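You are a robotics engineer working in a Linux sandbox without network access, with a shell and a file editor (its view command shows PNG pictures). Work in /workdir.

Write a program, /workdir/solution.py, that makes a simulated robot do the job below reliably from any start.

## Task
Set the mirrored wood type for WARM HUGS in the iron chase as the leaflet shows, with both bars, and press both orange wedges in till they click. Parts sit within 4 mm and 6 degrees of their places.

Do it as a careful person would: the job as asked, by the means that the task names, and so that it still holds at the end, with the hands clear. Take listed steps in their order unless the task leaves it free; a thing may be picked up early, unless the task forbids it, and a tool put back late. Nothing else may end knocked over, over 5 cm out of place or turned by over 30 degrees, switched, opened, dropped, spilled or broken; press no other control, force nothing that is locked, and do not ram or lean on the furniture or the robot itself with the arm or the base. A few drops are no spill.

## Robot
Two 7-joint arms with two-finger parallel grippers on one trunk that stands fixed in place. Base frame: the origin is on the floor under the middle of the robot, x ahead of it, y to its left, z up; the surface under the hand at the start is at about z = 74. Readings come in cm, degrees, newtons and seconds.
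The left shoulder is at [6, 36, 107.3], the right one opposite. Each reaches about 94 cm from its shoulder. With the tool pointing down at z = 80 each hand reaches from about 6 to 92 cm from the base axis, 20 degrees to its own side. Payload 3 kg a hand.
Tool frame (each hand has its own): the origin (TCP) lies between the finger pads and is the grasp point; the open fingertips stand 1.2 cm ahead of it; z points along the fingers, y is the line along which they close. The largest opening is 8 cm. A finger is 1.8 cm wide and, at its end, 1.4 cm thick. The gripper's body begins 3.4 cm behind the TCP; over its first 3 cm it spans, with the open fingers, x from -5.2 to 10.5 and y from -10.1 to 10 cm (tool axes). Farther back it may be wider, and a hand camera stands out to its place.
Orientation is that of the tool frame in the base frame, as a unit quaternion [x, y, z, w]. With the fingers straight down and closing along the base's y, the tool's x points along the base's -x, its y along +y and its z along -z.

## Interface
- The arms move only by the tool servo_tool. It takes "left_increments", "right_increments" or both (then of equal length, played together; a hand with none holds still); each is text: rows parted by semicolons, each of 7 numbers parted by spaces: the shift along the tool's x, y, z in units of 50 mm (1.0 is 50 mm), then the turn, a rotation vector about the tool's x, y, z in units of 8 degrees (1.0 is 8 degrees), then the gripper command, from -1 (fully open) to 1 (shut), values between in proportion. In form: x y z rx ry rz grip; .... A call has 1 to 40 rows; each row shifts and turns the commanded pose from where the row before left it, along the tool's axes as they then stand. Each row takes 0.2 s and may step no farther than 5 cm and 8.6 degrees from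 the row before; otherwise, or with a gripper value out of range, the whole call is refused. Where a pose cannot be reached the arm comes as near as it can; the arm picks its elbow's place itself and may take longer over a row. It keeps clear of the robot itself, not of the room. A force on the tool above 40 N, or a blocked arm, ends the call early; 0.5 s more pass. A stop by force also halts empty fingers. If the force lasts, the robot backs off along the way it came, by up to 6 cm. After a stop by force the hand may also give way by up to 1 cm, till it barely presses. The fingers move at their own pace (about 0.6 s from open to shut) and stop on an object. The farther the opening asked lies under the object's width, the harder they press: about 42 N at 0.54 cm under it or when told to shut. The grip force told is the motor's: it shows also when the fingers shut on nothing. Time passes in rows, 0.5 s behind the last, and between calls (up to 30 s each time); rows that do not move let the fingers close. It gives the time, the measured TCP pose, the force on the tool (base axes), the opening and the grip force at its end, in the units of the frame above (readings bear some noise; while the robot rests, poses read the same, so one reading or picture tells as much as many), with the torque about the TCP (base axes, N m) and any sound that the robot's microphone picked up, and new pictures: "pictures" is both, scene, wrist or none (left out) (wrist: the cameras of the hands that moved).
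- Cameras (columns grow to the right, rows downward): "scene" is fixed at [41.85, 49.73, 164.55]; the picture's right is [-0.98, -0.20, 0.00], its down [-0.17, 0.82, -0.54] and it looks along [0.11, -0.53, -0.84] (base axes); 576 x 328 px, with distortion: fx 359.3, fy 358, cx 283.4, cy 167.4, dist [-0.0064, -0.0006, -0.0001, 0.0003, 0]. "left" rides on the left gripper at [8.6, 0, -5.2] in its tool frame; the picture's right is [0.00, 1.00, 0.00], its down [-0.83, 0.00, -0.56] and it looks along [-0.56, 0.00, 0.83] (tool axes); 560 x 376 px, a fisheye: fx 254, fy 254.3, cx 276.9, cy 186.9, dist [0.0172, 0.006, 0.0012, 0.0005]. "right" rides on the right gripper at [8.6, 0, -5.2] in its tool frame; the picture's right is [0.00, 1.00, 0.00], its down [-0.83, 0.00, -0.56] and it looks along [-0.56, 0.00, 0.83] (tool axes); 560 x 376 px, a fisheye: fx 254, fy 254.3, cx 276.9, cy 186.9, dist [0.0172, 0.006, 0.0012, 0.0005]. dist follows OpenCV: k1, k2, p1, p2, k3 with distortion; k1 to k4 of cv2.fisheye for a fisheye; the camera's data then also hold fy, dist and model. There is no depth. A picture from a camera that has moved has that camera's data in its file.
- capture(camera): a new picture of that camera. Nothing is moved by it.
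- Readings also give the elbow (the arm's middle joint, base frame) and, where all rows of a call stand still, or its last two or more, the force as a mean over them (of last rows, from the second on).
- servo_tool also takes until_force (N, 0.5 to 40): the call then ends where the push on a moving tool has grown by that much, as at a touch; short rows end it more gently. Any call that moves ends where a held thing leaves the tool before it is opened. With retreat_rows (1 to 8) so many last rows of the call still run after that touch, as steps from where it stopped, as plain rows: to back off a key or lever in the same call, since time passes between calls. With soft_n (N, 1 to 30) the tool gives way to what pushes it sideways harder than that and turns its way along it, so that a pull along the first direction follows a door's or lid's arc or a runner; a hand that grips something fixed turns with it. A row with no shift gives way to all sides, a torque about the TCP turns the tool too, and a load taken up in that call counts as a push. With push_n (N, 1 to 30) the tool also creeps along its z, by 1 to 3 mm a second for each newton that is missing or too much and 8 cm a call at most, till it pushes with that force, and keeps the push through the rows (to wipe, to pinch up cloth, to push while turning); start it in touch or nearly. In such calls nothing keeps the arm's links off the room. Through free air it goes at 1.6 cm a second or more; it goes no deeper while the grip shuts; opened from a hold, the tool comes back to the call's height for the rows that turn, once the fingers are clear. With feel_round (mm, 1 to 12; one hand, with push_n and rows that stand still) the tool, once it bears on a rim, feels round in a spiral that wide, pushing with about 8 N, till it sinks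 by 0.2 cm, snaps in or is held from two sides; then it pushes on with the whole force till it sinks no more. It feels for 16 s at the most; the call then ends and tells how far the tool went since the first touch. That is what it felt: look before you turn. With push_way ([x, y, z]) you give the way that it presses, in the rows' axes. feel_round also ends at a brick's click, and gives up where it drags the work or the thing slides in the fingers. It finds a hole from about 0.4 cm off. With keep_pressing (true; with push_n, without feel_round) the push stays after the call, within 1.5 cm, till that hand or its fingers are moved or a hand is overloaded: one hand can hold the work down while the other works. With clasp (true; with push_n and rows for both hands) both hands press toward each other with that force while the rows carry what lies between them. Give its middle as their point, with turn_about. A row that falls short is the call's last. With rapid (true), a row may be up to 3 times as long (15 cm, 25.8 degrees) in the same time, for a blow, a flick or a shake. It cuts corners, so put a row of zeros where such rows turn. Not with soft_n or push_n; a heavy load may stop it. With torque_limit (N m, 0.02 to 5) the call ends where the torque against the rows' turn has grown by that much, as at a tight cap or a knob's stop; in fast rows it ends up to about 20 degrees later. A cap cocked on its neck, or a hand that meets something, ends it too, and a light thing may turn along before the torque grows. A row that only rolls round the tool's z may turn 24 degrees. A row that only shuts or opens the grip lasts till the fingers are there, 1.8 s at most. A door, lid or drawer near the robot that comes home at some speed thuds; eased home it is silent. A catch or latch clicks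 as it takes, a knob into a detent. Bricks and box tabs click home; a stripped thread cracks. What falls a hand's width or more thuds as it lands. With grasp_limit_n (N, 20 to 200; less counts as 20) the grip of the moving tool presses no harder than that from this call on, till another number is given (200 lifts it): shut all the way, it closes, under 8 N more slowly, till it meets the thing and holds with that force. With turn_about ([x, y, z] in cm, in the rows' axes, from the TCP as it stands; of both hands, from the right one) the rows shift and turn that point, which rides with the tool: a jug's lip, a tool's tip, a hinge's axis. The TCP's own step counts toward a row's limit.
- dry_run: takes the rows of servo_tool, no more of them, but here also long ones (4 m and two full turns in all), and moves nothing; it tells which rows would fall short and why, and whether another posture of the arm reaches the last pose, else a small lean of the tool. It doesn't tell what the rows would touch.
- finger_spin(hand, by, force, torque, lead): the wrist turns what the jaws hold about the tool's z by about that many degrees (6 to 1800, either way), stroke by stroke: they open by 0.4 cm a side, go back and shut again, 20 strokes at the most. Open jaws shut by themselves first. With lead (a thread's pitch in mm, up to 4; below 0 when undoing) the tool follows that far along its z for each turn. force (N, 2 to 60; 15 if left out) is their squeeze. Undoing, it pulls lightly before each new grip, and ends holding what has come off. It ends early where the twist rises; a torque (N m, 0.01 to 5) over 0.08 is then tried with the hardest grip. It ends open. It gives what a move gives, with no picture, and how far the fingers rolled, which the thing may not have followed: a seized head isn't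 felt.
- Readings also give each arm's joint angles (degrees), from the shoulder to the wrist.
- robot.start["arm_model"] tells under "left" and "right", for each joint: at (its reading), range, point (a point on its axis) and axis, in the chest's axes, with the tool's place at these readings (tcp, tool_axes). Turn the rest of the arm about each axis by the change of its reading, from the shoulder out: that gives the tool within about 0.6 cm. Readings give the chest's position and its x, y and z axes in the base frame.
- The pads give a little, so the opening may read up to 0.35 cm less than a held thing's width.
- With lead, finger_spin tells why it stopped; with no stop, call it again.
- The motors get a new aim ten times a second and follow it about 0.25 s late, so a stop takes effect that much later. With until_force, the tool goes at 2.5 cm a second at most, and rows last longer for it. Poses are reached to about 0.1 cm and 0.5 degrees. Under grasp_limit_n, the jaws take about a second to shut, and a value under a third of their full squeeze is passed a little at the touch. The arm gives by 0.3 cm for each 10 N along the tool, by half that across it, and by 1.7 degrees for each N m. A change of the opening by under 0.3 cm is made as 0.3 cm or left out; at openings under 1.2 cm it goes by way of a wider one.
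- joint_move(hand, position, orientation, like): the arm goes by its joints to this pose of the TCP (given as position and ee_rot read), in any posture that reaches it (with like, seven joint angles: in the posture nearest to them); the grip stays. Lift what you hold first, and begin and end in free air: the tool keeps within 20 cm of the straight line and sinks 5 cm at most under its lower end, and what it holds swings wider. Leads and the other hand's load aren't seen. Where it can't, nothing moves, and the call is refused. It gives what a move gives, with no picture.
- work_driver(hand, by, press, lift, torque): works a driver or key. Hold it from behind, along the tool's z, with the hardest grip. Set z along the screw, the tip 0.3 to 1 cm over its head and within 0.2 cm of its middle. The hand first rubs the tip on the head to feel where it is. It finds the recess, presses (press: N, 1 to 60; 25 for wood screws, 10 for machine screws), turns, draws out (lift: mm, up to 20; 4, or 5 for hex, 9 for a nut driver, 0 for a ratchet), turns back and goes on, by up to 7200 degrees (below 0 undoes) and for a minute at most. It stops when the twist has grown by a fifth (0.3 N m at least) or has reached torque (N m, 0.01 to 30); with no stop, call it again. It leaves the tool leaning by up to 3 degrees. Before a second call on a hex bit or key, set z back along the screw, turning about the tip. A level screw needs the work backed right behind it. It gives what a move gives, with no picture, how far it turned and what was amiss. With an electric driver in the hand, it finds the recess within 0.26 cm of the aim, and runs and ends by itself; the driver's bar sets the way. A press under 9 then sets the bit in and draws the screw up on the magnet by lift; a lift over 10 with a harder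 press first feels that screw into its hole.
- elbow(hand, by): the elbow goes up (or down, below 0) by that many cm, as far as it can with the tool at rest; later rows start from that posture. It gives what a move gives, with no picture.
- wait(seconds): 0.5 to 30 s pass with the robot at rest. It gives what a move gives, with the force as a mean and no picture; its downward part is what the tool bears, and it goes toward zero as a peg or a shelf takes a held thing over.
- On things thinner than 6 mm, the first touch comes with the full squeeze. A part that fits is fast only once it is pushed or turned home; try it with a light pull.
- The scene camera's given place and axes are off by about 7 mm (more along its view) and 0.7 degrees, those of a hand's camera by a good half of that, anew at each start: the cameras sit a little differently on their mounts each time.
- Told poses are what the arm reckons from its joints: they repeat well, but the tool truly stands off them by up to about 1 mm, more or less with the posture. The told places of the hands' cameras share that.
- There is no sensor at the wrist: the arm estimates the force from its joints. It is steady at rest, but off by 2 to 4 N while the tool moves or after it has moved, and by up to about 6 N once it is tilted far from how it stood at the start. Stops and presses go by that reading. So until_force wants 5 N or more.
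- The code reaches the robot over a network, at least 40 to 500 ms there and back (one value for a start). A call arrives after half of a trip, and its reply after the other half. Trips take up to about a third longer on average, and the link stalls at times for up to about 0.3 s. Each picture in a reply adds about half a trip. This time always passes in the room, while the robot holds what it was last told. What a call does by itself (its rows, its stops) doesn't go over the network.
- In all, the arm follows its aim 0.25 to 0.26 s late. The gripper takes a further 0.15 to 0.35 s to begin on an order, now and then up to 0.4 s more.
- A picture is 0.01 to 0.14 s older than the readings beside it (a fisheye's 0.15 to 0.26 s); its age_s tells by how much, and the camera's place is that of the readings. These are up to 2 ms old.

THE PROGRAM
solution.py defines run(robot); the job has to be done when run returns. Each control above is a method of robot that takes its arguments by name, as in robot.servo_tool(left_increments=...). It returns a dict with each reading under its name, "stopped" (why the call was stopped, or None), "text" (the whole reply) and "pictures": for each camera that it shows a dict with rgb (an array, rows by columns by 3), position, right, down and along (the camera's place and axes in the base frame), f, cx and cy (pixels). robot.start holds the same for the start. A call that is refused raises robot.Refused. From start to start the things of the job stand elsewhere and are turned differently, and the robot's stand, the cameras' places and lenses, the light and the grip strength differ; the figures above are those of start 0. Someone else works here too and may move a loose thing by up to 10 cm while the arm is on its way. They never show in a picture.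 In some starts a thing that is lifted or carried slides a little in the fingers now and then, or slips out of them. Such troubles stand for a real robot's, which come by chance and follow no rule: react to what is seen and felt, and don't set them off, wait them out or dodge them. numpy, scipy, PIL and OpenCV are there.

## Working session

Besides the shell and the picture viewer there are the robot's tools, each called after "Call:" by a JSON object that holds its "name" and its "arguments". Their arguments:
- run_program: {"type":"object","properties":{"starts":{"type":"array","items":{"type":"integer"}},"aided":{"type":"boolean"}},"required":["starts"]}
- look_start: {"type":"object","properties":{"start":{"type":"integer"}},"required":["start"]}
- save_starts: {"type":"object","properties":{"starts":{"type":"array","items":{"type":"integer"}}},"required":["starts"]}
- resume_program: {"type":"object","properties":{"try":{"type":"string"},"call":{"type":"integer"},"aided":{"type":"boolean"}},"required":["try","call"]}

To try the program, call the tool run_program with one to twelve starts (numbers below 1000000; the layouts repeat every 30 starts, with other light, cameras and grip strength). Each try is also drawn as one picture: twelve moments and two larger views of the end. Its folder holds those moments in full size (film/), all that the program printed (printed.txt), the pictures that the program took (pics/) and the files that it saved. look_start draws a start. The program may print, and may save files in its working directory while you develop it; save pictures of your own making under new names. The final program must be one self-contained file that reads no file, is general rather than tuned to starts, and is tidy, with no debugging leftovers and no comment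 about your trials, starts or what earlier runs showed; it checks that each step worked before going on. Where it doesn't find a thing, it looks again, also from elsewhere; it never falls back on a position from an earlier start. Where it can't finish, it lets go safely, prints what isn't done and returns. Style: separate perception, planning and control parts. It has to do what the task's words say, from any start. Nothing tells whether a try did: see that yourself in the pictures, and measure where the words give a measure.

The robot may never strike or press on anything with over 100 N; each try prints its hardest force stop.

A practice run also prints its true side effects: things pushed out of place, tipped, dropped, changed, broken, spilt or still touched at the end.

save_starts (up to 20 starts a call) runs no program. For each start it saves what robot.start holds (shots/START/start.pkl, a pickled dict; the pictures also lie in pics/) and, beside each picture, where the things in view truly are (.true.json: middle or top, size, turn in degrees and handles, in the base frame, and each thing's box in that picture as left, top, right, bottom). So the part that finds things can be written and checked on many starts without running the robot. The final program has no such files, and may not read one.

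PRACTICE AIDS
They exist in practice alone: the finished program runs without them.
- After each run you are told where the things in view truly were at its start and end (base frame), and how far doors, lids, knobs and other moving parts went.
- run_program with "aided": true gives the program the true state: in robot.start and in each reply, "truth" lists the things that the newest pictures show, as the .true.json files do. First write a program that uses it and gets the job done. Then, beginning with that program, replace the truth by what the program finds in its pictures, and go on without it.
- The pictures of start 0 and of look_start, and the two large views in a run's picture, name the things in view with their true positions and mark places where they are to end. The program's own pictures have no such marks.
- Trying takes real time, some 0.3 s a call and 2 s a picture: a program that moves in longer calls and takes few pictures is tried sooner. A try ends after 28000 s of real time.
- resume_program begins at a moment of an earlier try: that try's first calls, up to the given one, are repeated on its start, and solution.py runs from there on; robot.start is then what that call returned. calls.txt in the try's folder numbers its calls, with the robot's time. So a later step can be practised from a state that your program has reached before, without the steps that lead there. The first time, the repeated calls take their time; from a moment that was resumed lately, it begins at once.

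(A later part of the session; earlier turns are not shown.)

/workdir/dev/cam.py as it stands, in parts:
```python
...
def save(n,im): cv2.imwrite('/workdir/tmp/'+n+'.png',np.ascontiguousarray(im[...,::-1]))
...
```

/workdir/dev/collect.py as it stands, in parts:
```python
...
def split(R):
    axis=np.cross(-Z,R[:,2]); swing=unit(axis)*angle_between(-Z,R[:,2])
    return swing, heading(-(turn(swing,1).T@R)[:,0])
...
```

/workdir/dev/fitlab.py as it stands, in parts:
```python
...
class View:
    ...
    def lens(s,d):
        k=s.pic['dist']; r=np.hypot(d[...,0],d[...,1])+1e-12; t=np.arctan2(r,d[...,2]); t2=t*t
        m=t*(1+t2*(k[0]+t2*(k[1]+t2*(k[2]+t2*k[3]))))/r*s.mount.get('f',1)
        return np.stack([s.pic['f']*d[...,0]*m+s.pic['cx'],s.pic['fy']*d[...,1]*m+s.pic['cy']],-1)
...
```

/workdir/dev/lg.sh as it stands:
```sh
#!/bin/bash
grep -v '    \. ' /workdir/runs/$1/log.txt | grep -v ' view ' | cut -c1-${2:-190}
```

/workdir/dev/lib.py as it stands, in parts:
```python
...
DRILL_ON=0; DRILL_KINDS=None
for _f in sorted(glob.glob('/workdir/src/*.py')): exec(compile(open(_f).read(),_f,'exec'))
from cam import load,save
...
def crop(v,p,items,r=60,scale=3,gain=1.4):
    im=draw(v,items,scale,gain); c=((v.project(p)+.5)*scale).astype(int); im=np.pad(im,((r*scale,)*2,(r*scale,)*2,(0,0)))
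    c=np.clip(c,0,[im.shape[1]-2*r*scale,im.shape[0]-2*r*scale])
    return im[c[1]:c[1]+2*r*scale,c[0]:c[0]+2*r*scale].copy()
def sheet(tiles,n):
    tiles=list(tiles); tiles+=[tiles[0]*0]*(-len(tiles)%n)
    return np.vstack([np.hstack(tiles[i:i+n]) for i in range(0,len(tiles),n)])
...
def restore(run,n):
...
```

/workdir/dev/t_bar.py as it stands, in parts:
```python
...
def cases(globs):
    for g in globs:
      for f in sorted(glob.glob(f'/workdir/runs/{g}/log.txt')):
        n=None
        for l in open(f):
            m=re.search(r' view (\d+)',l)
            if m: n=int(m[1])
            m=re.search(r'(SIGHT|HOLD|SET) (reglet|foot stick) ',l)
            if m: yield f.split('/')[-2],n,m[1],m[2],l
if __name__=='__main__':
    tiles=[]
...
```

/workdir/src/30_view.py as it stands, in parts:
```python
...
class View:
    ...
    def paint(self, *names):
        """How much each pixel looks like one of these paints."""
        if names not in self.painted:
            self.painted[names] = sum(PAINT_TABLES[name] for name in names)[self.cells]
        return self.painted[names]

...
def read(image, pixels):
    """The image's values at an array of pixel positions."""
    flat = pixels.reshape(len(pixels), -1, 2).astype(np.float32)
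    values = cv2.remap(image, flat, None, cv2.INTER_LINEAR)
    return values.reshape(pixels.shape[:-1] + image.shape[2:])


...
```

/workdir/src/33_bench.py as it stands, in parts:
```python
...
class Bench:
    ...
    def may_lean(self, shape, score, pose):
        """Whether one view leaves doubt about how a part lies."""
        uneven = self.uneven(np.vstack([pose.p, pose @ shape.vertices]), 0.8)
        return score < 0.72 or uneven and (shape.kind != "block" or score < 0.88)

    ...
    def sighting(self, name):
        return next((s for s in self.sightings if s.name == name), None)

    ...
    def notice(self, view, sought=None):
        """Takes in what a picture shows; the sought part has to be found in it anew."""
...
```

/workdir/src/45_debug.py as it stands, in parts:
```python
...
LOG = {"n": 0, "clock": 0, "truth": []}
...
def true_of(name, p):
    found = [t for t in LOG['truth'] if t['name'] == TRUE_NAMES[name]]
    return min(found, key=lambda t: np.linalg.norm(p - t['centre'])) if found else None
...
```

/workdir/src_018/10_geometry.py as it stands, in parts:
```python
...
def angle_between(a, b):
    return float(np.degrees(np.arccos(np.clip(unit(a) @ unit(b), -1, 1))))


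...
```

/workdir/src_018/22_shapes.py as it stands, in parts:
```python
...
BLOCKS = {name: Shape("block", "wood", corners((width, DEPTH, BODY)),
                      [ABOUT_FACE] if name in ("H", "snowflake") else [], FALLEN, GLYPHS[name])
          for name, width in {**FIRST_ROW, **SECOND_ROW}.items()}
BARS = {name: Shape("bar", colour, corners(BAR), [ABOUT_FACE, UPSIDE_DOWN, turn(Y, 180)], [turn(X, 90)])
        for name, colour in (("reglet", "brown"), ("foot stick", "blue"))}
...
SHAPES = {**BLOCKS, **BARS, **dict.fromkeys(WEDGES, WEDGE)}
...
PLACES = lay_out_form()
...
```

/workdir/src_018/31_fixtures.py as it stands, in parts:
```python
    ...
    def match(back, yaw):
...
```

```bash
cd /workdir && python dev/sum.py '019*'; dev/lg.sh 019_start31 170 | sed -n '/DROP foot/,$p' | head -40
```

```text
start30 E40 J126 F19 heart M~ M R A W 2 reglet 
     DROP reglet [-2.76  0.84  0.  ] ([-4.5  1.4  0.4] 90.00 90) !371<371.0 SETBACK reglet DRILL> 2 reglet@ reglet 
     DROP reglet [-3.7  -0.66  0.  ] ([-4.9 -1.3  0.4] 90.00 90) !455<455.1 SETBACK reglet DRILL> 2 reglet@ reglet 
     DROP reglet [-0.  0.  0.] ([-2.7 -0.4  0.4] 87.00 90) !536<536.0 SETBACK reglet DRILL> 2 reglet@ reglet snow S~ S G U H fir 2 stick 
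     DROP foot stick [-0.29  1.72  0.  ] ([-0.2  1.1  0.7] -91.00 5) !924<SETBACK foot stick DRILL> 2 leftw~ leftw^ leftw 2 rightw~ rightw^ rightw 
     DROP right wedge [-0.  0.  0.] ([0.1 0.7 1.2] 60.00 73) !1149<SETBACK right wedge DRILL> ? ? ? ? !1241<to be made out> ? ? ? ? !1356<to be made out> ? ? ? ? !1475<to be made out> ? ? 2 rightw^ rightw 
     DROP right wedge [-0.  0.  0.] ([-0.  -0.2  1. ] 93.00 51) !1647<SETBACK right wedge DRILL> ? 2 rightw^ rightw 
     DROP right wedge [-0.  0.  0.] ([-6.8  0.5 -0.7] 86.00 72) !1732<SETBACK right wedge DRILL> rightw^ rightw P21 P9
start31 E45 J45 F7 heart M R A~ A W 2 reglet 
     DROP reglet [-3.67 -0.94  0.  ] ([-5.4 -0.1 -0.2] 89.00 90) !300<300.5 SETBACK reglet DRILL> 2 DRAG 2 DRAG 2 DRAG 2 DRAG 2 DRAG 2 DRAG 2 reglet~ reglet@ reglet 
     DROP reglet [-0.75  0.26  0.  ] ([-0.4  0.8  0.7] 91.00 5) !575<575.1 SETBACK reglet DRILL> 2 snow S G U H fir 2 stick 
     DROP foot stick [-2.53 -0.95  0.  ] ([-4.8 -0.9 -0.6] -88.00 90) !826<SETBACK foot stick DRILL> ? ? 2 DRAG 2 DRAG 2 DRAG 2 DRAG 2 DRAG 2 DRAG 2 DRAG 2 DRAG 2 DRAG 2 DRAG 2 DRAG 2 DRAG 2 DRAG 2 DRAG 2 DRAG 2 DRAG 2 DRAG
start32 E47 J73 F20 heart~ heart M R A W~ W reglet 
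     DROP reglet [-1.28  1.37  0.  ] ([-1.3  2.   0.7] 89.00 5) !334<334.7 SETBACK reglet DRILL> 2 snow S G U H fir 2 stick@ stick 
     DROP foot stick [-2.17  1.28  0.  ] ([-0.5  1.8  0.4] 90.00 90) !652<SETBACK foot stick DRILL> 2 stick~ stick@ stick 
     DROP foot stick [-0. -0.  0.] ([-1.   0.6  0.7] 92.00 137) !749<SETBACK foot stick DRILL> 2 stick~ !779<missed the foot stick> 2 !800<take the foot stick> 2 !828<take the foot stick> 2 DRAG 2 stick@ stick 
     DROP foot stick [0. 0. 0.] ([-2.1  0.4  1.1] 105.00 0) !941<SETBACK foot stick DRILL> 2 stick 2 leftw~ leftw^ leftw rightw~ rightw^ rightw 
     DROP right wedge [-3.72 -0.99  0.  ] ([-6.7 -0.9 -0.7] 83.00 90) !1148<SETBACK right wedge DRILL> rightw~ rightw^ rightw 
     DROP right wedge [-0. -0.  0.] ([ 0.1 -0.3  0.6] -89.00 23) !1221<SETBACK right wedge DRILL> ? 2 rightw~ rightw 
     DROP right wedge [-1.62  1.64  0.  ] ([-0.   1.7  1. ] -89.00 61) !1289<SETBACK right wedge DRILL> ? ? 2 rightw^ rightw P22 P18
start35 E39 J126 F22 heart M R A W~ W 2 reglet 
     DROP reglet [-3.16 -0.89  0.  ] ([-3.9  0.  -0.1] 91.00 0) !325<325.9 SETBACK reglet DRILL> 2 snow S~ S~ S G~ G !522drop G U H fir 2 stick 
     DROP foot stick [-3.89  0.47  0.  ] ([-4.7  1.  -0.7] 90.00 90) !682<SETBACK foot stick DRILL> 2 DRAG DRAG stick@ stick 
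     DROP foot stick [ 0.15 -1.98  0.  ] ([-0.6 -2.8  0.4] 91.00 90) !801<SETBACK foot stick DRILL> 2 stick~ stick@ stick 
     DROP foot stick [-1.1  -1.65  0.  ] ([-2.  -2.4  1.1] 88.00 180) !893<SETBACK foot stick DRILL> 2 stick leftw~ leftw~ leftw^ leftw rightw^ rightw 
     DROP right wedge [-1.24  0.18  0.  ] ([0.  0.1 0.7] 90.00 36) !1094<SETBACK right wedge DRILL> ? 2 rightw~ rightw^ rightw 
     DROP right wedge [-0.82 -0.17  0.  ] ([0.  0.1 0.7] 90.00 39) !1186<SETBACK right wedge DRILL> ? 2 rightw^ rightw~ rightw^ rightw 
     DROP right wedge [ 0. -0.  0.] ([-0.3  0.1  0.6] -90.00 66) !1311<SETBACK right wedge DRILL> 2 rightw !1417<does not go in> rightw~ rightw^ rightw P15 P23
start37 E42 J121 F18 heart M~ M~ M R A W 2 reglet 
     DROP reglet [ 0.23 -0.02  0.  ] ([-1.5  0.5  0.3] -94.00 90) !431<431.8 SETBACK reglet DRILL> 2 DRAG 2 reglet@ reglet 
     DROP reglet [-1.78  1.42  0.  ] ([-3.1  1.9  0.6] -91.00 5) !570<570.5 SETBACK reglet DRILL> 2 snow S G U H fir stick 
     DROP foot stick [-2.73 -0.83  0.  ] ([-5.2 -1.1 -0.5] 92.00 180) !866<SETBACK foot stick DRILL> 2 stick~ stick 
     DROP foot stick [-0.61  0.69  0.  ] ([-1.1  1.5  1.1] 89.00 180) !948<SETBACK foot stick DRILL> 2 stick~ stick 
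     DROP foot stick [-0.08  1.27  0.  ] ([-2.5  2.2  0.9] 92.00 90) !1019<SETBACK foot stick DRILL> 2 stick@ !1075drop stick~ stick leftw~ leftw^ leftw rightw~ rightw^ rightw 
     DROP right wedge [-3.49  0.91  0.  ] ([-4.   0.8 -0.7] 110.00 72) !1363<SETBACK right wedge DRILL> 2 rightw~ rightw^ rightw 
     DROP right wedge [-0. -0.  0.] ([-5.8  0.4 -0.4] 77.00 180) !1460<SETBACK right wedge DRILL> rightw~ rightw^ rightw^ rightw 
     DROP right wedge [-2.69 -1.46  0.  ] ([-5.7 -0.9 -0.7] 79.00 90) !1592<SETBACK right wedge DRILL> rightw~ rightw^ rightw P16 P18
start56 E39 J75 F8 heart M~ M R A W reglet 
     DROP reglet [-1.74  0.3   0.  ] ([-2.6  0.9  0.6] -84.00 5) !395<395.3 SETBACK reglet DRILL> 2 snow S G~ G U H fir 2 stick 
     DROP foot stick [-0. -0.  0.] ([-0.6 -0.5  0.6] 86.00 9) !729<SETBACK foot stick DRILL> 2 leftw~ leftw^ leftw rightw~ rightw^ rightw 
     DROP right wedge [ 0.27 -0.92  0.  ] ([0.1 0.6 0.8] -107.00 90) !959<SETBACK right wedge DRILL> ? ? ? ? !1065<to be made out> ? ? ? 2 rightw~ !1204<missed the right wedge> ? ? 2 rightw~ !1316<missed the right wedge> 2 rightw~ !1338<missed the right wedge> ? ? 2 rightw !1420<missed the right wedge> ? 2 rightw !1481<missed the right wedge> ? ? !1648<not to be seen> ? !1823<not to be seen> !1953<not to be seen> ? ? ? ? !2123<to be made out> 2 rightw~ !2162<missed the right wedge> ? ? ? 2 rightw !2284<missed the right wedge> ? ? 2 rightw !2349<missed the right wedge> ? 2 !2385<take the right wedge> 2 rightw~ !2422<missed the right wedge>
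 826.1 DROP foot stick [-2.53 -0.95  0.  ] ([-4.8 -0.9 -0.6] -88.00 90)
 826.1 SETBACK foot stick DRILL
 836.4 SIGHT foot stick none
 853.0 SIGHT foot stick none
 873.8 SIGHT foot stick 0.85 14.01 [52.25  7.29 75.17] 91.86 90.00 vs truth [ 0.05  0.09 -0.03] yaw -0.1 tilt 90/90 [0.85, 0.5]
 881.9 TWO foot stick 0.81 [52.25  7.27 75.17] vs truth [ 0.05  0.07 -0.03] yaw -0.1 tilt 90/90
 881.9 DRAG foot stick left [52.25  7.27 76.97] [-0.1  3.  -0. ]
 903.2 SIGHT foot stick 0.84 12.28 [52.16  7.93 75.26] 92.15 85.48 vs truth [0.06 0.03 0.06] yaw 0.1 tilt 85/90 [0.84, 0.4]
 907.1 SIGHT foot stick 0.85 13.39 [52.15  7.85 75.24] 92.16 86.96 vs truth [ 0.05 -0.05  0.04] yaw 0.2 tilt 87/90 [0.85, 0.36]
 915.2 TWO foot stick 0.82 [52.18  8.03 75.17] vs truth [ 0.08  0.13 -0.03] yaw 0.0 tilt 90/90
 922.3 DRAG foot stick left [52.18  8.04 76.97] [-0.11  3.   -0.04]
 941.0 SIGHT foot stick 0.78 12.04 [52.28  8.25 75.25] 92.15 84.51 vs truth [0.08 0.05 0.05] yaw 0.2 tilt 85/90 [0.78, 0.41]
 945.2 SIGHT foot stick 0.77 13.70 [52.26  8.2  75.17] 92.19 89.98 vs truth [ 0.06  0.   -0.03] yaw 0.2 tilt 90/90 [0.77, 0.35]
 954.8 TWO foot stick 0.78 [52.25  8.2  75.21] vs truth [ 0.05 -0.    0.01] yaw 0.0 tilt 87/90
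 961.9 DRAG foot stick left [52.22  8.19 77.01] [-0.1   3.    0.03]
 980.5 SIGHT foot stick 0.80 12.09 [52.24  8.67 75.26] 92.18 85.72 vs truth [0.14 0.07 0.06] yaw 0.2 tilt 86/90 [0.8, 0.53]
 984.6 SIGHT foot stick 0.80 13.58 [52.23  8.61 75.16] 92.26 89.97 vs truth [ 0.13  0.01 -0.04] yaw 0.3 tilt 90/90 [0.8, 0.53]
 993.8 TWO foot stick 0.77 [52.27  8.61 75.16] vs truth [ 0.17  0.01 -0.04] yaw 0.0 tilt 90/90
1000.4 DRAG foot stick left [52.27  8.61 76.96] [ 0.11 -3.   -0.  ]
1016.4 SIGHT foot stick 0.80 14.86 [52.2   7.56 75.18] 92.17 89.98 vs truth [ 0.1   0.06 -0.02] yaw 0.2 tilt 90/90 [0.8, 0.51]
1024.7 TWO foot stick 0.81 [52.22  7.57 75.18] vs truth [ 0.12  0.07 -0.02] yaw 0.1 tilt 90/90
1031.7 DRAG foot stick left [52.22  7.57 76.98] [-0.11  3.   -0.  ]
1051.0 SIGHT foot stick 0.80 12.31 [52.21  8.21 75.18] 92.44 89.98 vs truth [ 0.11  0.01 -0.02] yaw 0.4 tilt 90/90 [0.8, 0.38]
1055.3 SIGHT foot stick 0.82 13.76 [52.17  8.16 75.17] 92.33 89.98 vs truth [ 0.07 -0.04 -0.03] yaw 0.3 tilt 90/90 [0.82, 0.54]
1064.0 TWO foot stick 0.78 [52.21  8.16 75.17] vs truth [ 0.11 -0.04 -0.03] yaw 0.2 tilt 90/90
1071.0 DRAG foot stick left [52.21  8.16 76.97] [-0.11  3.    0.  ]
1090.2 SIGHT foot stick 0.76 11.98 [52.14  8.6  75.38] 92.22 83.20 vs truth [0.04 0.1  0.18] yaw 0.2 tilt 83/90 [0.76, 0.4]
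1094.4 SIGHT foot stick 0.85 13.54 [52.17  8.53 75.25] 92.26 86.64 vs truth [0.07 0.03 0.05] yaw 0.3 tilt 87/90 [0.85, 0.37]
1102.6 TWO foot stick 0.84 [52.19  8.59 75.17] vs truth [ 0.09  0.09 -0.03] yaw 0.1 tilt 88/90
1109.5 DRAG foot stick left [52.17  8.59 76.97] [ 0.11 -3.    0.01]
1125.7 SIGHT foot stick 0.79 15.25 [52.23  8.41 75.17] 92.18 89.98 vs truth [ 0.13  0.01 -0.03] yaw 0.2 tilt 90/90 [0.79, 0.27]
1134.2 TWO foot stick 0.84 [52.24  8.5  75.17] vs truth [ 0.14  0.1  -0.03] yaw 0.1 tilt 90/90
1141.0 DRAG foot stick left [52.24  8.5  76.97] [ 0.11 -3.    0.  ]
1157.5 SIGHT foot stick 0.80 15.05 [52.14  8.23 75.18] 92.10 89.98 vs truth [ 0.04  0.03 -0.02] yaw 0.1 tilt 90/90 [0.8, 0.54]
1165.6 TWO foot stick 0.86 [52.15  8.3  75.17] vs truth [ 0.05  0.1  -0.03] yaw 0.0 tilt 90/90
1172.3 DRAG foot stick left [52.15  8.3  76.97] [ 0.11 -3.    0.  ]
1188.5 SIGHT foot stick 0.78 15.16 [52.19  8.14 75.18] 92.11 89.98 vs truth [ 0.09  0.04 -0.02] yaw 0.1 tilt 90/90 [0.78, 0.27]
1196.6 TWO foot stick 0.86 [52.19  8.29 75.17] vs truth [ 0.09  0.19 -0.03] yaw -0.0 tilt 90/90
1205.0 DRAG foot stick left [52.19  8.29 76.97] [ 0.1 -3.   0. ]
1221.4 SIGHT foot stick 0.78 15.20 [52.17  8.13 75.17] 92.13 89.98 vs truth [ 0.07  0.03 -0.03] yaw 0.1 tilt 90/90 [0.78, 0.56]
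```

```bash
cd /workdir && for r in 019_start56 019_start30; do echo $r; grep -E "view|DROP|SETBACK|PICK|TWO|SIGHT" runs/$r/log.txt | awk '/DROP right wedge/{f=1} f' | awk '{ if ($2=="view") printf "%s ", $3; else if ($2=="SIGHT") printf "<%s> ", $5; else printf "[%s] ", $2 }' | cut -c1-1300; echo; done; grep -A7 " DRAG " runs/019_start31/log.txt | head -18 | cut -c1-220; grep -A5 " DRAG " runs/019_start37/log.txt | head -18 | cut -c1-220; dev/lg.sh 019_start56 170 | sed -n '/DROP right/,$p' | grep -E "TWO|PICK" | head
```

```text
019_start56
[DROP] [SETBACK] 89 <none> 90 91 <none> 92 93 94 <none> 95 96 97 98 99 100 101 102 103 104 <none> [SETBACK] 105 106 <none> 107 108 109 <none> 110 111 112 113 114 115 116 117 118 119 <none> 120 121 <0.56> 122 [TWO] [PICK] [SETBACK] 123 <none> 124 125 126 127 128 129 130 131 132 133 <none> 134 135 <0.56> 136 [TWO] [PICK] [SETBACK] 137 <0.56> 138 [TWO] [PICK] [SETBACK] 139 <none> 140 141 <none> 142 143 144 145 146 <0.58> 147 [TWO] [PICK] [SETBACK] 148 <none> 149 150 151 152 153 <0.58> 154 [TWO] [PICK] [SETBACK] 155 <none> 156 157 158 159 160 161 162 163 164 165 <none> 166 167 168 169 170 171 172 173 174 175 176 177 178 179 180 181 [SETBACK] 182 183 184 185 186 187 188 189 190 191 <none> 192 193 194 195 196 197 198 199 200 201 202 203 204 205 206 207 [SETBACK] 208 209 210 211 212 213 214 215 216 217 218 219 220 221 222 223 [SETBACK] 224 225 <none> 226 227 228 <none> 229 230 231 232 233 234 235 236 237 238 <none> 239 240 241 242 243 244 245 246 247 248 249 <none> [SETBACK] 250 251 <0.59> 252 [TWO] [PICK] [SETBACK] 253 <none> 254 255 256 257 258 259 260 261 262 263 <none> 264 265 <none> 266 267 <0.58> 268 [TWO] [PICK] [SETBACK] 269 <none> 270 271 <none> 272 273 274 <0.56> 275 [TWO] [PICK] [SETBACK] 276 <none> 277 278 <0.55> 279 [TWO] [SETBACK]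 280 <0.55> 281 [TWO] [PICK] [SETBACK] 

019_start30
[DROP] [SETBACK] 107 <none> 108 109 <none> 110 111 112 <none> 113 114 115 116 117 118 119 120 121 122 <none> [SETBACK] 123 124 <none> 125 126 <none> 127 128 129 130 131 132 133 134 135 136 137 <none> 138 139 140 <none> [SETBACK] 141 142 <none> 143 144 145 146 147 148 149 150 151 152 <none> 153 154 155 <none> 156 157 158 <none> [SETBACK] 159 160 161 162 163 164 165 166 167 168 <none> 169 170 <none> 171 172 173 <0.58> 174 [TWO] [PICK] 175 176 <0.82> [PICK] 177 [DROP] [SETBACK] 178 <none> 179 180 181 <0.60> 182 [TWO] [PICK] 183 184 <0.85> [PICK] 185 [DROP] [SETBACK] 186 <0.90> [PICK] 187 188 <0.84> [PICK] 189 190 191 192 

 310.7 DRAG reglet left [56.44  8.03 77.36] [ 3.   -0.07 -0.  ]
 315.5    . l [56.44  8.03 78.86] [-0.02 -0.04  0.15] 0.3 F [ 1.6 -2.2  0. ] w 0.00 J 46/33/-15 E 20/129    
 318.8    . l [56.44  8.03 76.66] [ 0.02 -0.03  0.75] 0.2 F [ 2.2 -2.5 -0.9] w 0.00 J 45/35/-14 E 20/128 6 stopped in row 13 (left hand): the force on the tool changed by as much as was asked; the commanded pose now l  
 322.5    . l [59.44  7.96 77.41] [-0.01 -0.01 -0.05] 0.2 F [-1.  -0.6 -0.8] w 0.00 J 43/38/-14 E 19/127    
 323.9    . l [59.44  7.96 81.41] [-0.02  0.05  0.02] 0.2 F [-0.3 -1.1 -0.2] w 0.00 J 44/33/-16 E 21/129    
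 328.5    . l [59.44  7.96 85.06] [0.05 0.03 0.03] 0.3 F [ 1.1 -0.4  1.1] w 8.01 J 28/27/-1 E 25/131    
 329.3    . l [59.46  7.97 85.07] [ 0.01  0.03 -0.02] 0.3 F [ 1.3 -1.2  0.5] w 8.01 J 28/27/-1 E 25/131    
 329.3 view 49 left
--
 333.9 DRAG reglet left [56.81  8.03 77.39] [ 3.   -0.06 -0.  ]
 338.6    . l [56.81  8.03 78.89] [0.04 0.   0.04] 0.2 F [ 1.2 -1.9 -0.5] w 0.00 J 43/33/-14 E 20/129    
 341.8    . l [56.81  8.03 76.69] [0.04 0.03 0.73] 0.2 F [ 1.3 -0.9  0.5] w 0.00 J 43/35/-13 E 20/128 6 stopped in row 13 (left hand): the force on the tool changed by as much as was asked; the commanded pose now l  
 345.6    . l [59.81  7.96 77.42] [0.05 0.06 0.01] 0.2 F [-0.2 -2.8  0.1] w 0.00 J 41/38/-13 E 20/127    
 346.9    . l [59.81  7.96 81.42] [ 0.01  0.04 -0.06] 0.2 F [ 1.1 -1.9 -0.2] w 0.00 J 42/33/-14 E 21/129    
 351.1    . l [59.81  7.96 85.08] [ 0.06 -0.    0.04] 0.1 F [ 0.6 -1.8  0.4] w 7.98 J 29/28/-1 E 25/131    
 351.9    . l [59.83  7.96 85.1 ] [ 0.03  0.03 -0.01] 0.1 F [ 0.3 -1.6  0.8] w 7.98 J 29/28/-1 E 25/131    
 351.9 view 51 left
--
 460.8 DRAG reglet left [60.42  8.47 78.15] [-2.99  0.23  0.09]
 466.6    . l [60.42  8.47 79.65] [ 0.02 -0.04 -0.09] 0.3 F [0.4 0.8 0.5] w 0.00 J 13/36/13 E 28/128    
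 470.0    . l [60.42  8.47 77.45] [0.03 0.04 0.76] 0.3 F [ 1.  -2.3  0.8] w 0.00 J 13/37/12 E 28/127 6 stopped in row 13 (left hand): the force on the tool changed by as much as was asked; the commanded pose now l  
 474.2    . l [57.43  8.69 78.3 ] [0.01 0.07 0.02] 0.3 F [ 2.5 -1.4 -1.2] w 0.00 J 14/34/13 E 28/128    
 476.0    . l [57.43  8.69 82.3 ] [-0.    0.09  0.05] 0.3 F [1.  0.3 0.4] w 0.00 J 12/29/15 E 29/131    
 479.9    . l [57.41  8.75 85.94] [ 0.01  0.02 -0.02] 0.3 F [1.5 0.7 0.4] w 8.02 J 28/23/0 E 26/132    
1194.8 TWO right wedge 0.48 [55.53 -6.32 76.36] vs truth [-0.07 -0.62 -0.44] yaw 15.4 tilt 12/90
1194.8 PICK right wedge right move [54.98 -7.29 78.07] ([  3.31 -17.14   0.  ] 89.37) 76.33
1305.3 TWO right wedge 0.53 [55.63 -5.94 76.72] vs truth [ 0.03 -0.34 -0.08] yaw -88.1 tilt 7/90
1305.3 PICK right wedge right move [55.25 -5.77 78.26] ([ -6.   -17.62   0.  ] -176.06) 56.00
1330.8 TWO right wedge 0.40 [56.42 -5.61 78.32] vs truth [ 0.82 -0.01  1.52] yaw -2.5 tilt 95/90
1330.8 PICK right wedge right move [56.06 -5.69 79.25] ([  4.43 -21.2    0.  ] 89.39) 50.00
1411.6 TWO right wedge 0.50 [55.35 -5.79 76.82] vs truth [-0.15 -0.19  0.02] yaw -89.2 tilt 10/90
1411.6 PICK right wedge right set [55.6  -5.71 78.35] ([-3.02  9.38  0.  ] 1.57) 0.00
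1472.7 TWO right wedge 0.51 [55.35 -5.58 77.15] vs truth [-0.15  0.02  0.35] yaw 89.4 tilt 6/90
1472.7 PICK right wedge right set [55.48 -5.48 78.69] ([-3.75  4.71  0.  ] 0.29) 0.00
```

```bash
cd /workdir && cat > dev/t_wv.py <<'E'
exec(open('/workdir/dev/lib.py').read())
tiles=[]
for run,ns in (('019_start56',[89,91,94,104,121]),('019_start30',[107,109,112,122,178])):
    for n in ns:
        v,B=restore(run,n); c=B.chase@PLACES['right wedge'].p+Z
        a=crop(v,c,[],r=45,scale=3)
        keep=v.lens['rgb']; v.lens=dict(v.lens); v.lens['rgb']=(np.dstack([v.paint('orange'),v.paint('wood'),v.paint('brown')])*180).astype(np.uint8)
        tiles.append(np.vstack([a,crop(v,c,[],r=45,scale=3)]))
save('a',sheet(tiles,5))
E
python dev/t_wv.py
```

```text
(no output)
```

View /workdir/tmp/a.png

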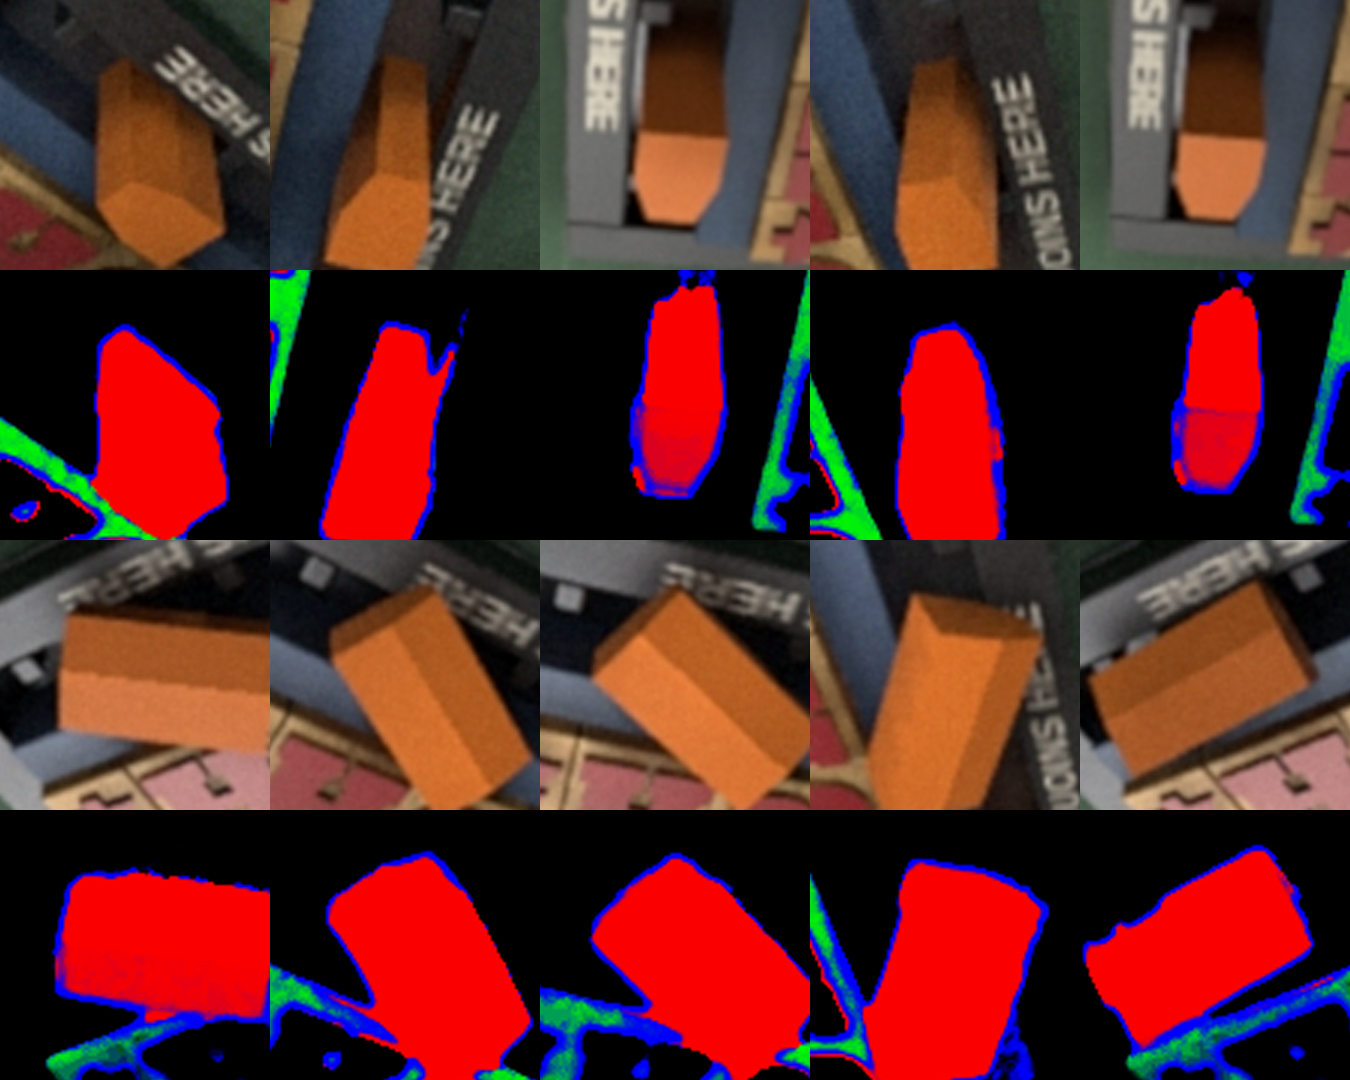

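```bash
cd /workdir && cat > dev/t_reg.py <<'E'
# regression of close sightings over logged runs: python dev/t_reg.py KIND GLOB... 
exec(open('/workdir/dev/lib.py').read().replace("'/workdir/src/*.py'","os.environ.get('SRC','/workdir/src')+'/*.py'"))
import re, multiprocessing as mp
cv2.setNumThreads(1)
kind=sys.argv[1]; jobs=[]
for g in sys.argv[2:]:
    for f in sorted(glob.glob(f'/workdir/runs/{g}/log.txt')):
        run=f.split('/')[-2]; n=None; cnt={}
        for l in open(f):
            m=re.match(r'\s*[\d.]+ view (\d+)',l)
            if m: n=int(m[1])
            m=re.match(r'\s*[\d.]+ SIGHT (.*?) (none|[\d.]+) ?',l)
            if m and SHAPES[m[1]].kind==kind:
                cnt[m[1]]=cnt.get(m[1],0)+1
                if cnt[m[1]]<14: jobs.append((run,n,m[1]))
def one(job):
    run,n,name=job; v,B=restore(run,n)
    if not v.truth: return None
    B.notice(v,sought=name); s=B.sighting(name)
    if not s: return run,n,name,0,9,9,9,False
    sc,p=s.guesses[SHAPES[name]][0]; LOG['truth']=v.truth; t=true_of(name,p.p)
    if not t: return run,n,name,sc,8,8,8,False
    tilt=angle_between(p.R[:,2],Z); dt=abs(tilt-t['tilt'])
    if name in BARS: dt=min(dt,abs(180-tilt-t['tilt']))
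    return run,n,name,sc,float(np.linalg.norm(p.p+0.1*Z*(name in BLOCKS)*(t['tilt']<45)-t['centre'])),dt,t['tilt'],bool(B.may_lean(SHAPES[name],sc,p))
if __name__=='__main__':
    with mp.Pool(os.cpu_count()) as P: R=[r for r in P.map(one,jobs) if r]
    pickle.dump(R,open(os.environ.get('OUT','/workdir/tmp/reg.pkl'),'wb'))
    A=np.array([r[3:] for r in R],float); good=(A[:,1]<0.35)&(A[:,2]<10)
    print(len(R),'good',good.sum(),'none',(A[:,0]==0).sum(),'bad with 2nd look',(~good&(A[:,4]>0)).sum(),'bad unflagged',(~good&(A[:,4]==0)&(A[:,0]>0)).sum(),'good flagged',(good&(A[:,4]>0)).sum(),'score pct',np.percentile(A[good,0],[1,5,25,50]),'err',np.percentile(A[good,1],[50,90,99]))
    for r,g in zip(R,good):
        if not g and not r[7]: print('  ',r[0],r[1],r[2],'%.2f err %.2f dtilt %.0f tilt %d'%r[3:7])
E
nproc; time python dev/t_reg.py wedge '017*' '018*' '019*'
```

```text
2
182 good 145 none 28 bad with 2nd look 9 bad unflagged 0 good flagged 17 score pct [0.72 0.77 0.85 0.88] err [0.07 0.12 0.15]
   017_start43 93 right wedge 0.00 err 9.00 dtilt 9 tilt 9
   018_start50 124 right wedge 0.00 err 9.00 dtilt 9 tilt 9
   018_start50 127 right wedge 0.00 err 9.00 dtilt 9 tilt 9
   018_start50 129 right wedge 0.00 err 9.00 dtilt 9 tilt 9
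   019_start30 107 right wedge 0.00 err 9.00 dtilt 9 tilt 9
   019_start30 109 right wedge 0.00 err 9.00 dtilt 9 tilt 9
   019_start30 112 right wedge 0.00 err 9.00 dtilt 9 tilt 9
   019_start30 122 right wedge 0.00 err 9.00 dtilt 9 tilt 9
   019_start30 124 right wedge 0.00 err 9.00 dtilt 9 tilt 9
   019_start30 126 right wedge 0.00 err 9.00 dtilt 9 tilt 9
   019_start30 137 right wedge 0.00 err 9.00 dtilt 9 tilt 9
   019_start30 140 right wedge 0.00 err 9.00 dtilt 9 tilt 9
   019_start30 142 right wedge 0.00 err 9.00 dtilt 9 tilt 9
   019_start30 152 right wedge 0.00 err 9.00 dtilt 9 tilt 9
   019_start32 123 right wedge 0.00 err 9.00 dtilt 9 tilt 9
   019_start32 130 right wedge 0.00 err 9.00 dtilt 9 tilt 9
   019_start32 133 right wedge 0.00 err 9.00 dtilt 9 tilt 9
   019_start35 112 right wedge 0.00 err 9.00 dtilt 9 tilt 9
   019_start35 122 right wedge 0.00 err 9.00 dtilt 9 tilt 9
   019_start56 89 right wedge 0.00 err 9.00 dtilt 9 tilt 9
   019_start56 91 right wedge 0.00 err 9.00 dtilt 9 tilt 9
   019_start56 94 right wedge 0.00 err 9.00 dtilt 9 tilt 9
   019_start56 104 right wedge 0.00 err 9.00 dtilt 9 tilt 9
   019_start56 106 right wedge 0.00 err 9.00 dtilt 9 tilt 9
   019_start56 109 right wedge 0.00 err 9.00 dtilt 9 tilt 9
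   019_start56 119 right wedge 0.00 err 9.00 dtilt 9 tilt 9
   019_start56 123 right wedge 0.00 err 9.00 dtilt 9 tilt 9
   019_start56 133 right wedge 0.00 err 9.00 dtilt 9 tilt 9
real	0m37.403s
user	1m10.017s
sys	0m0.377s
```

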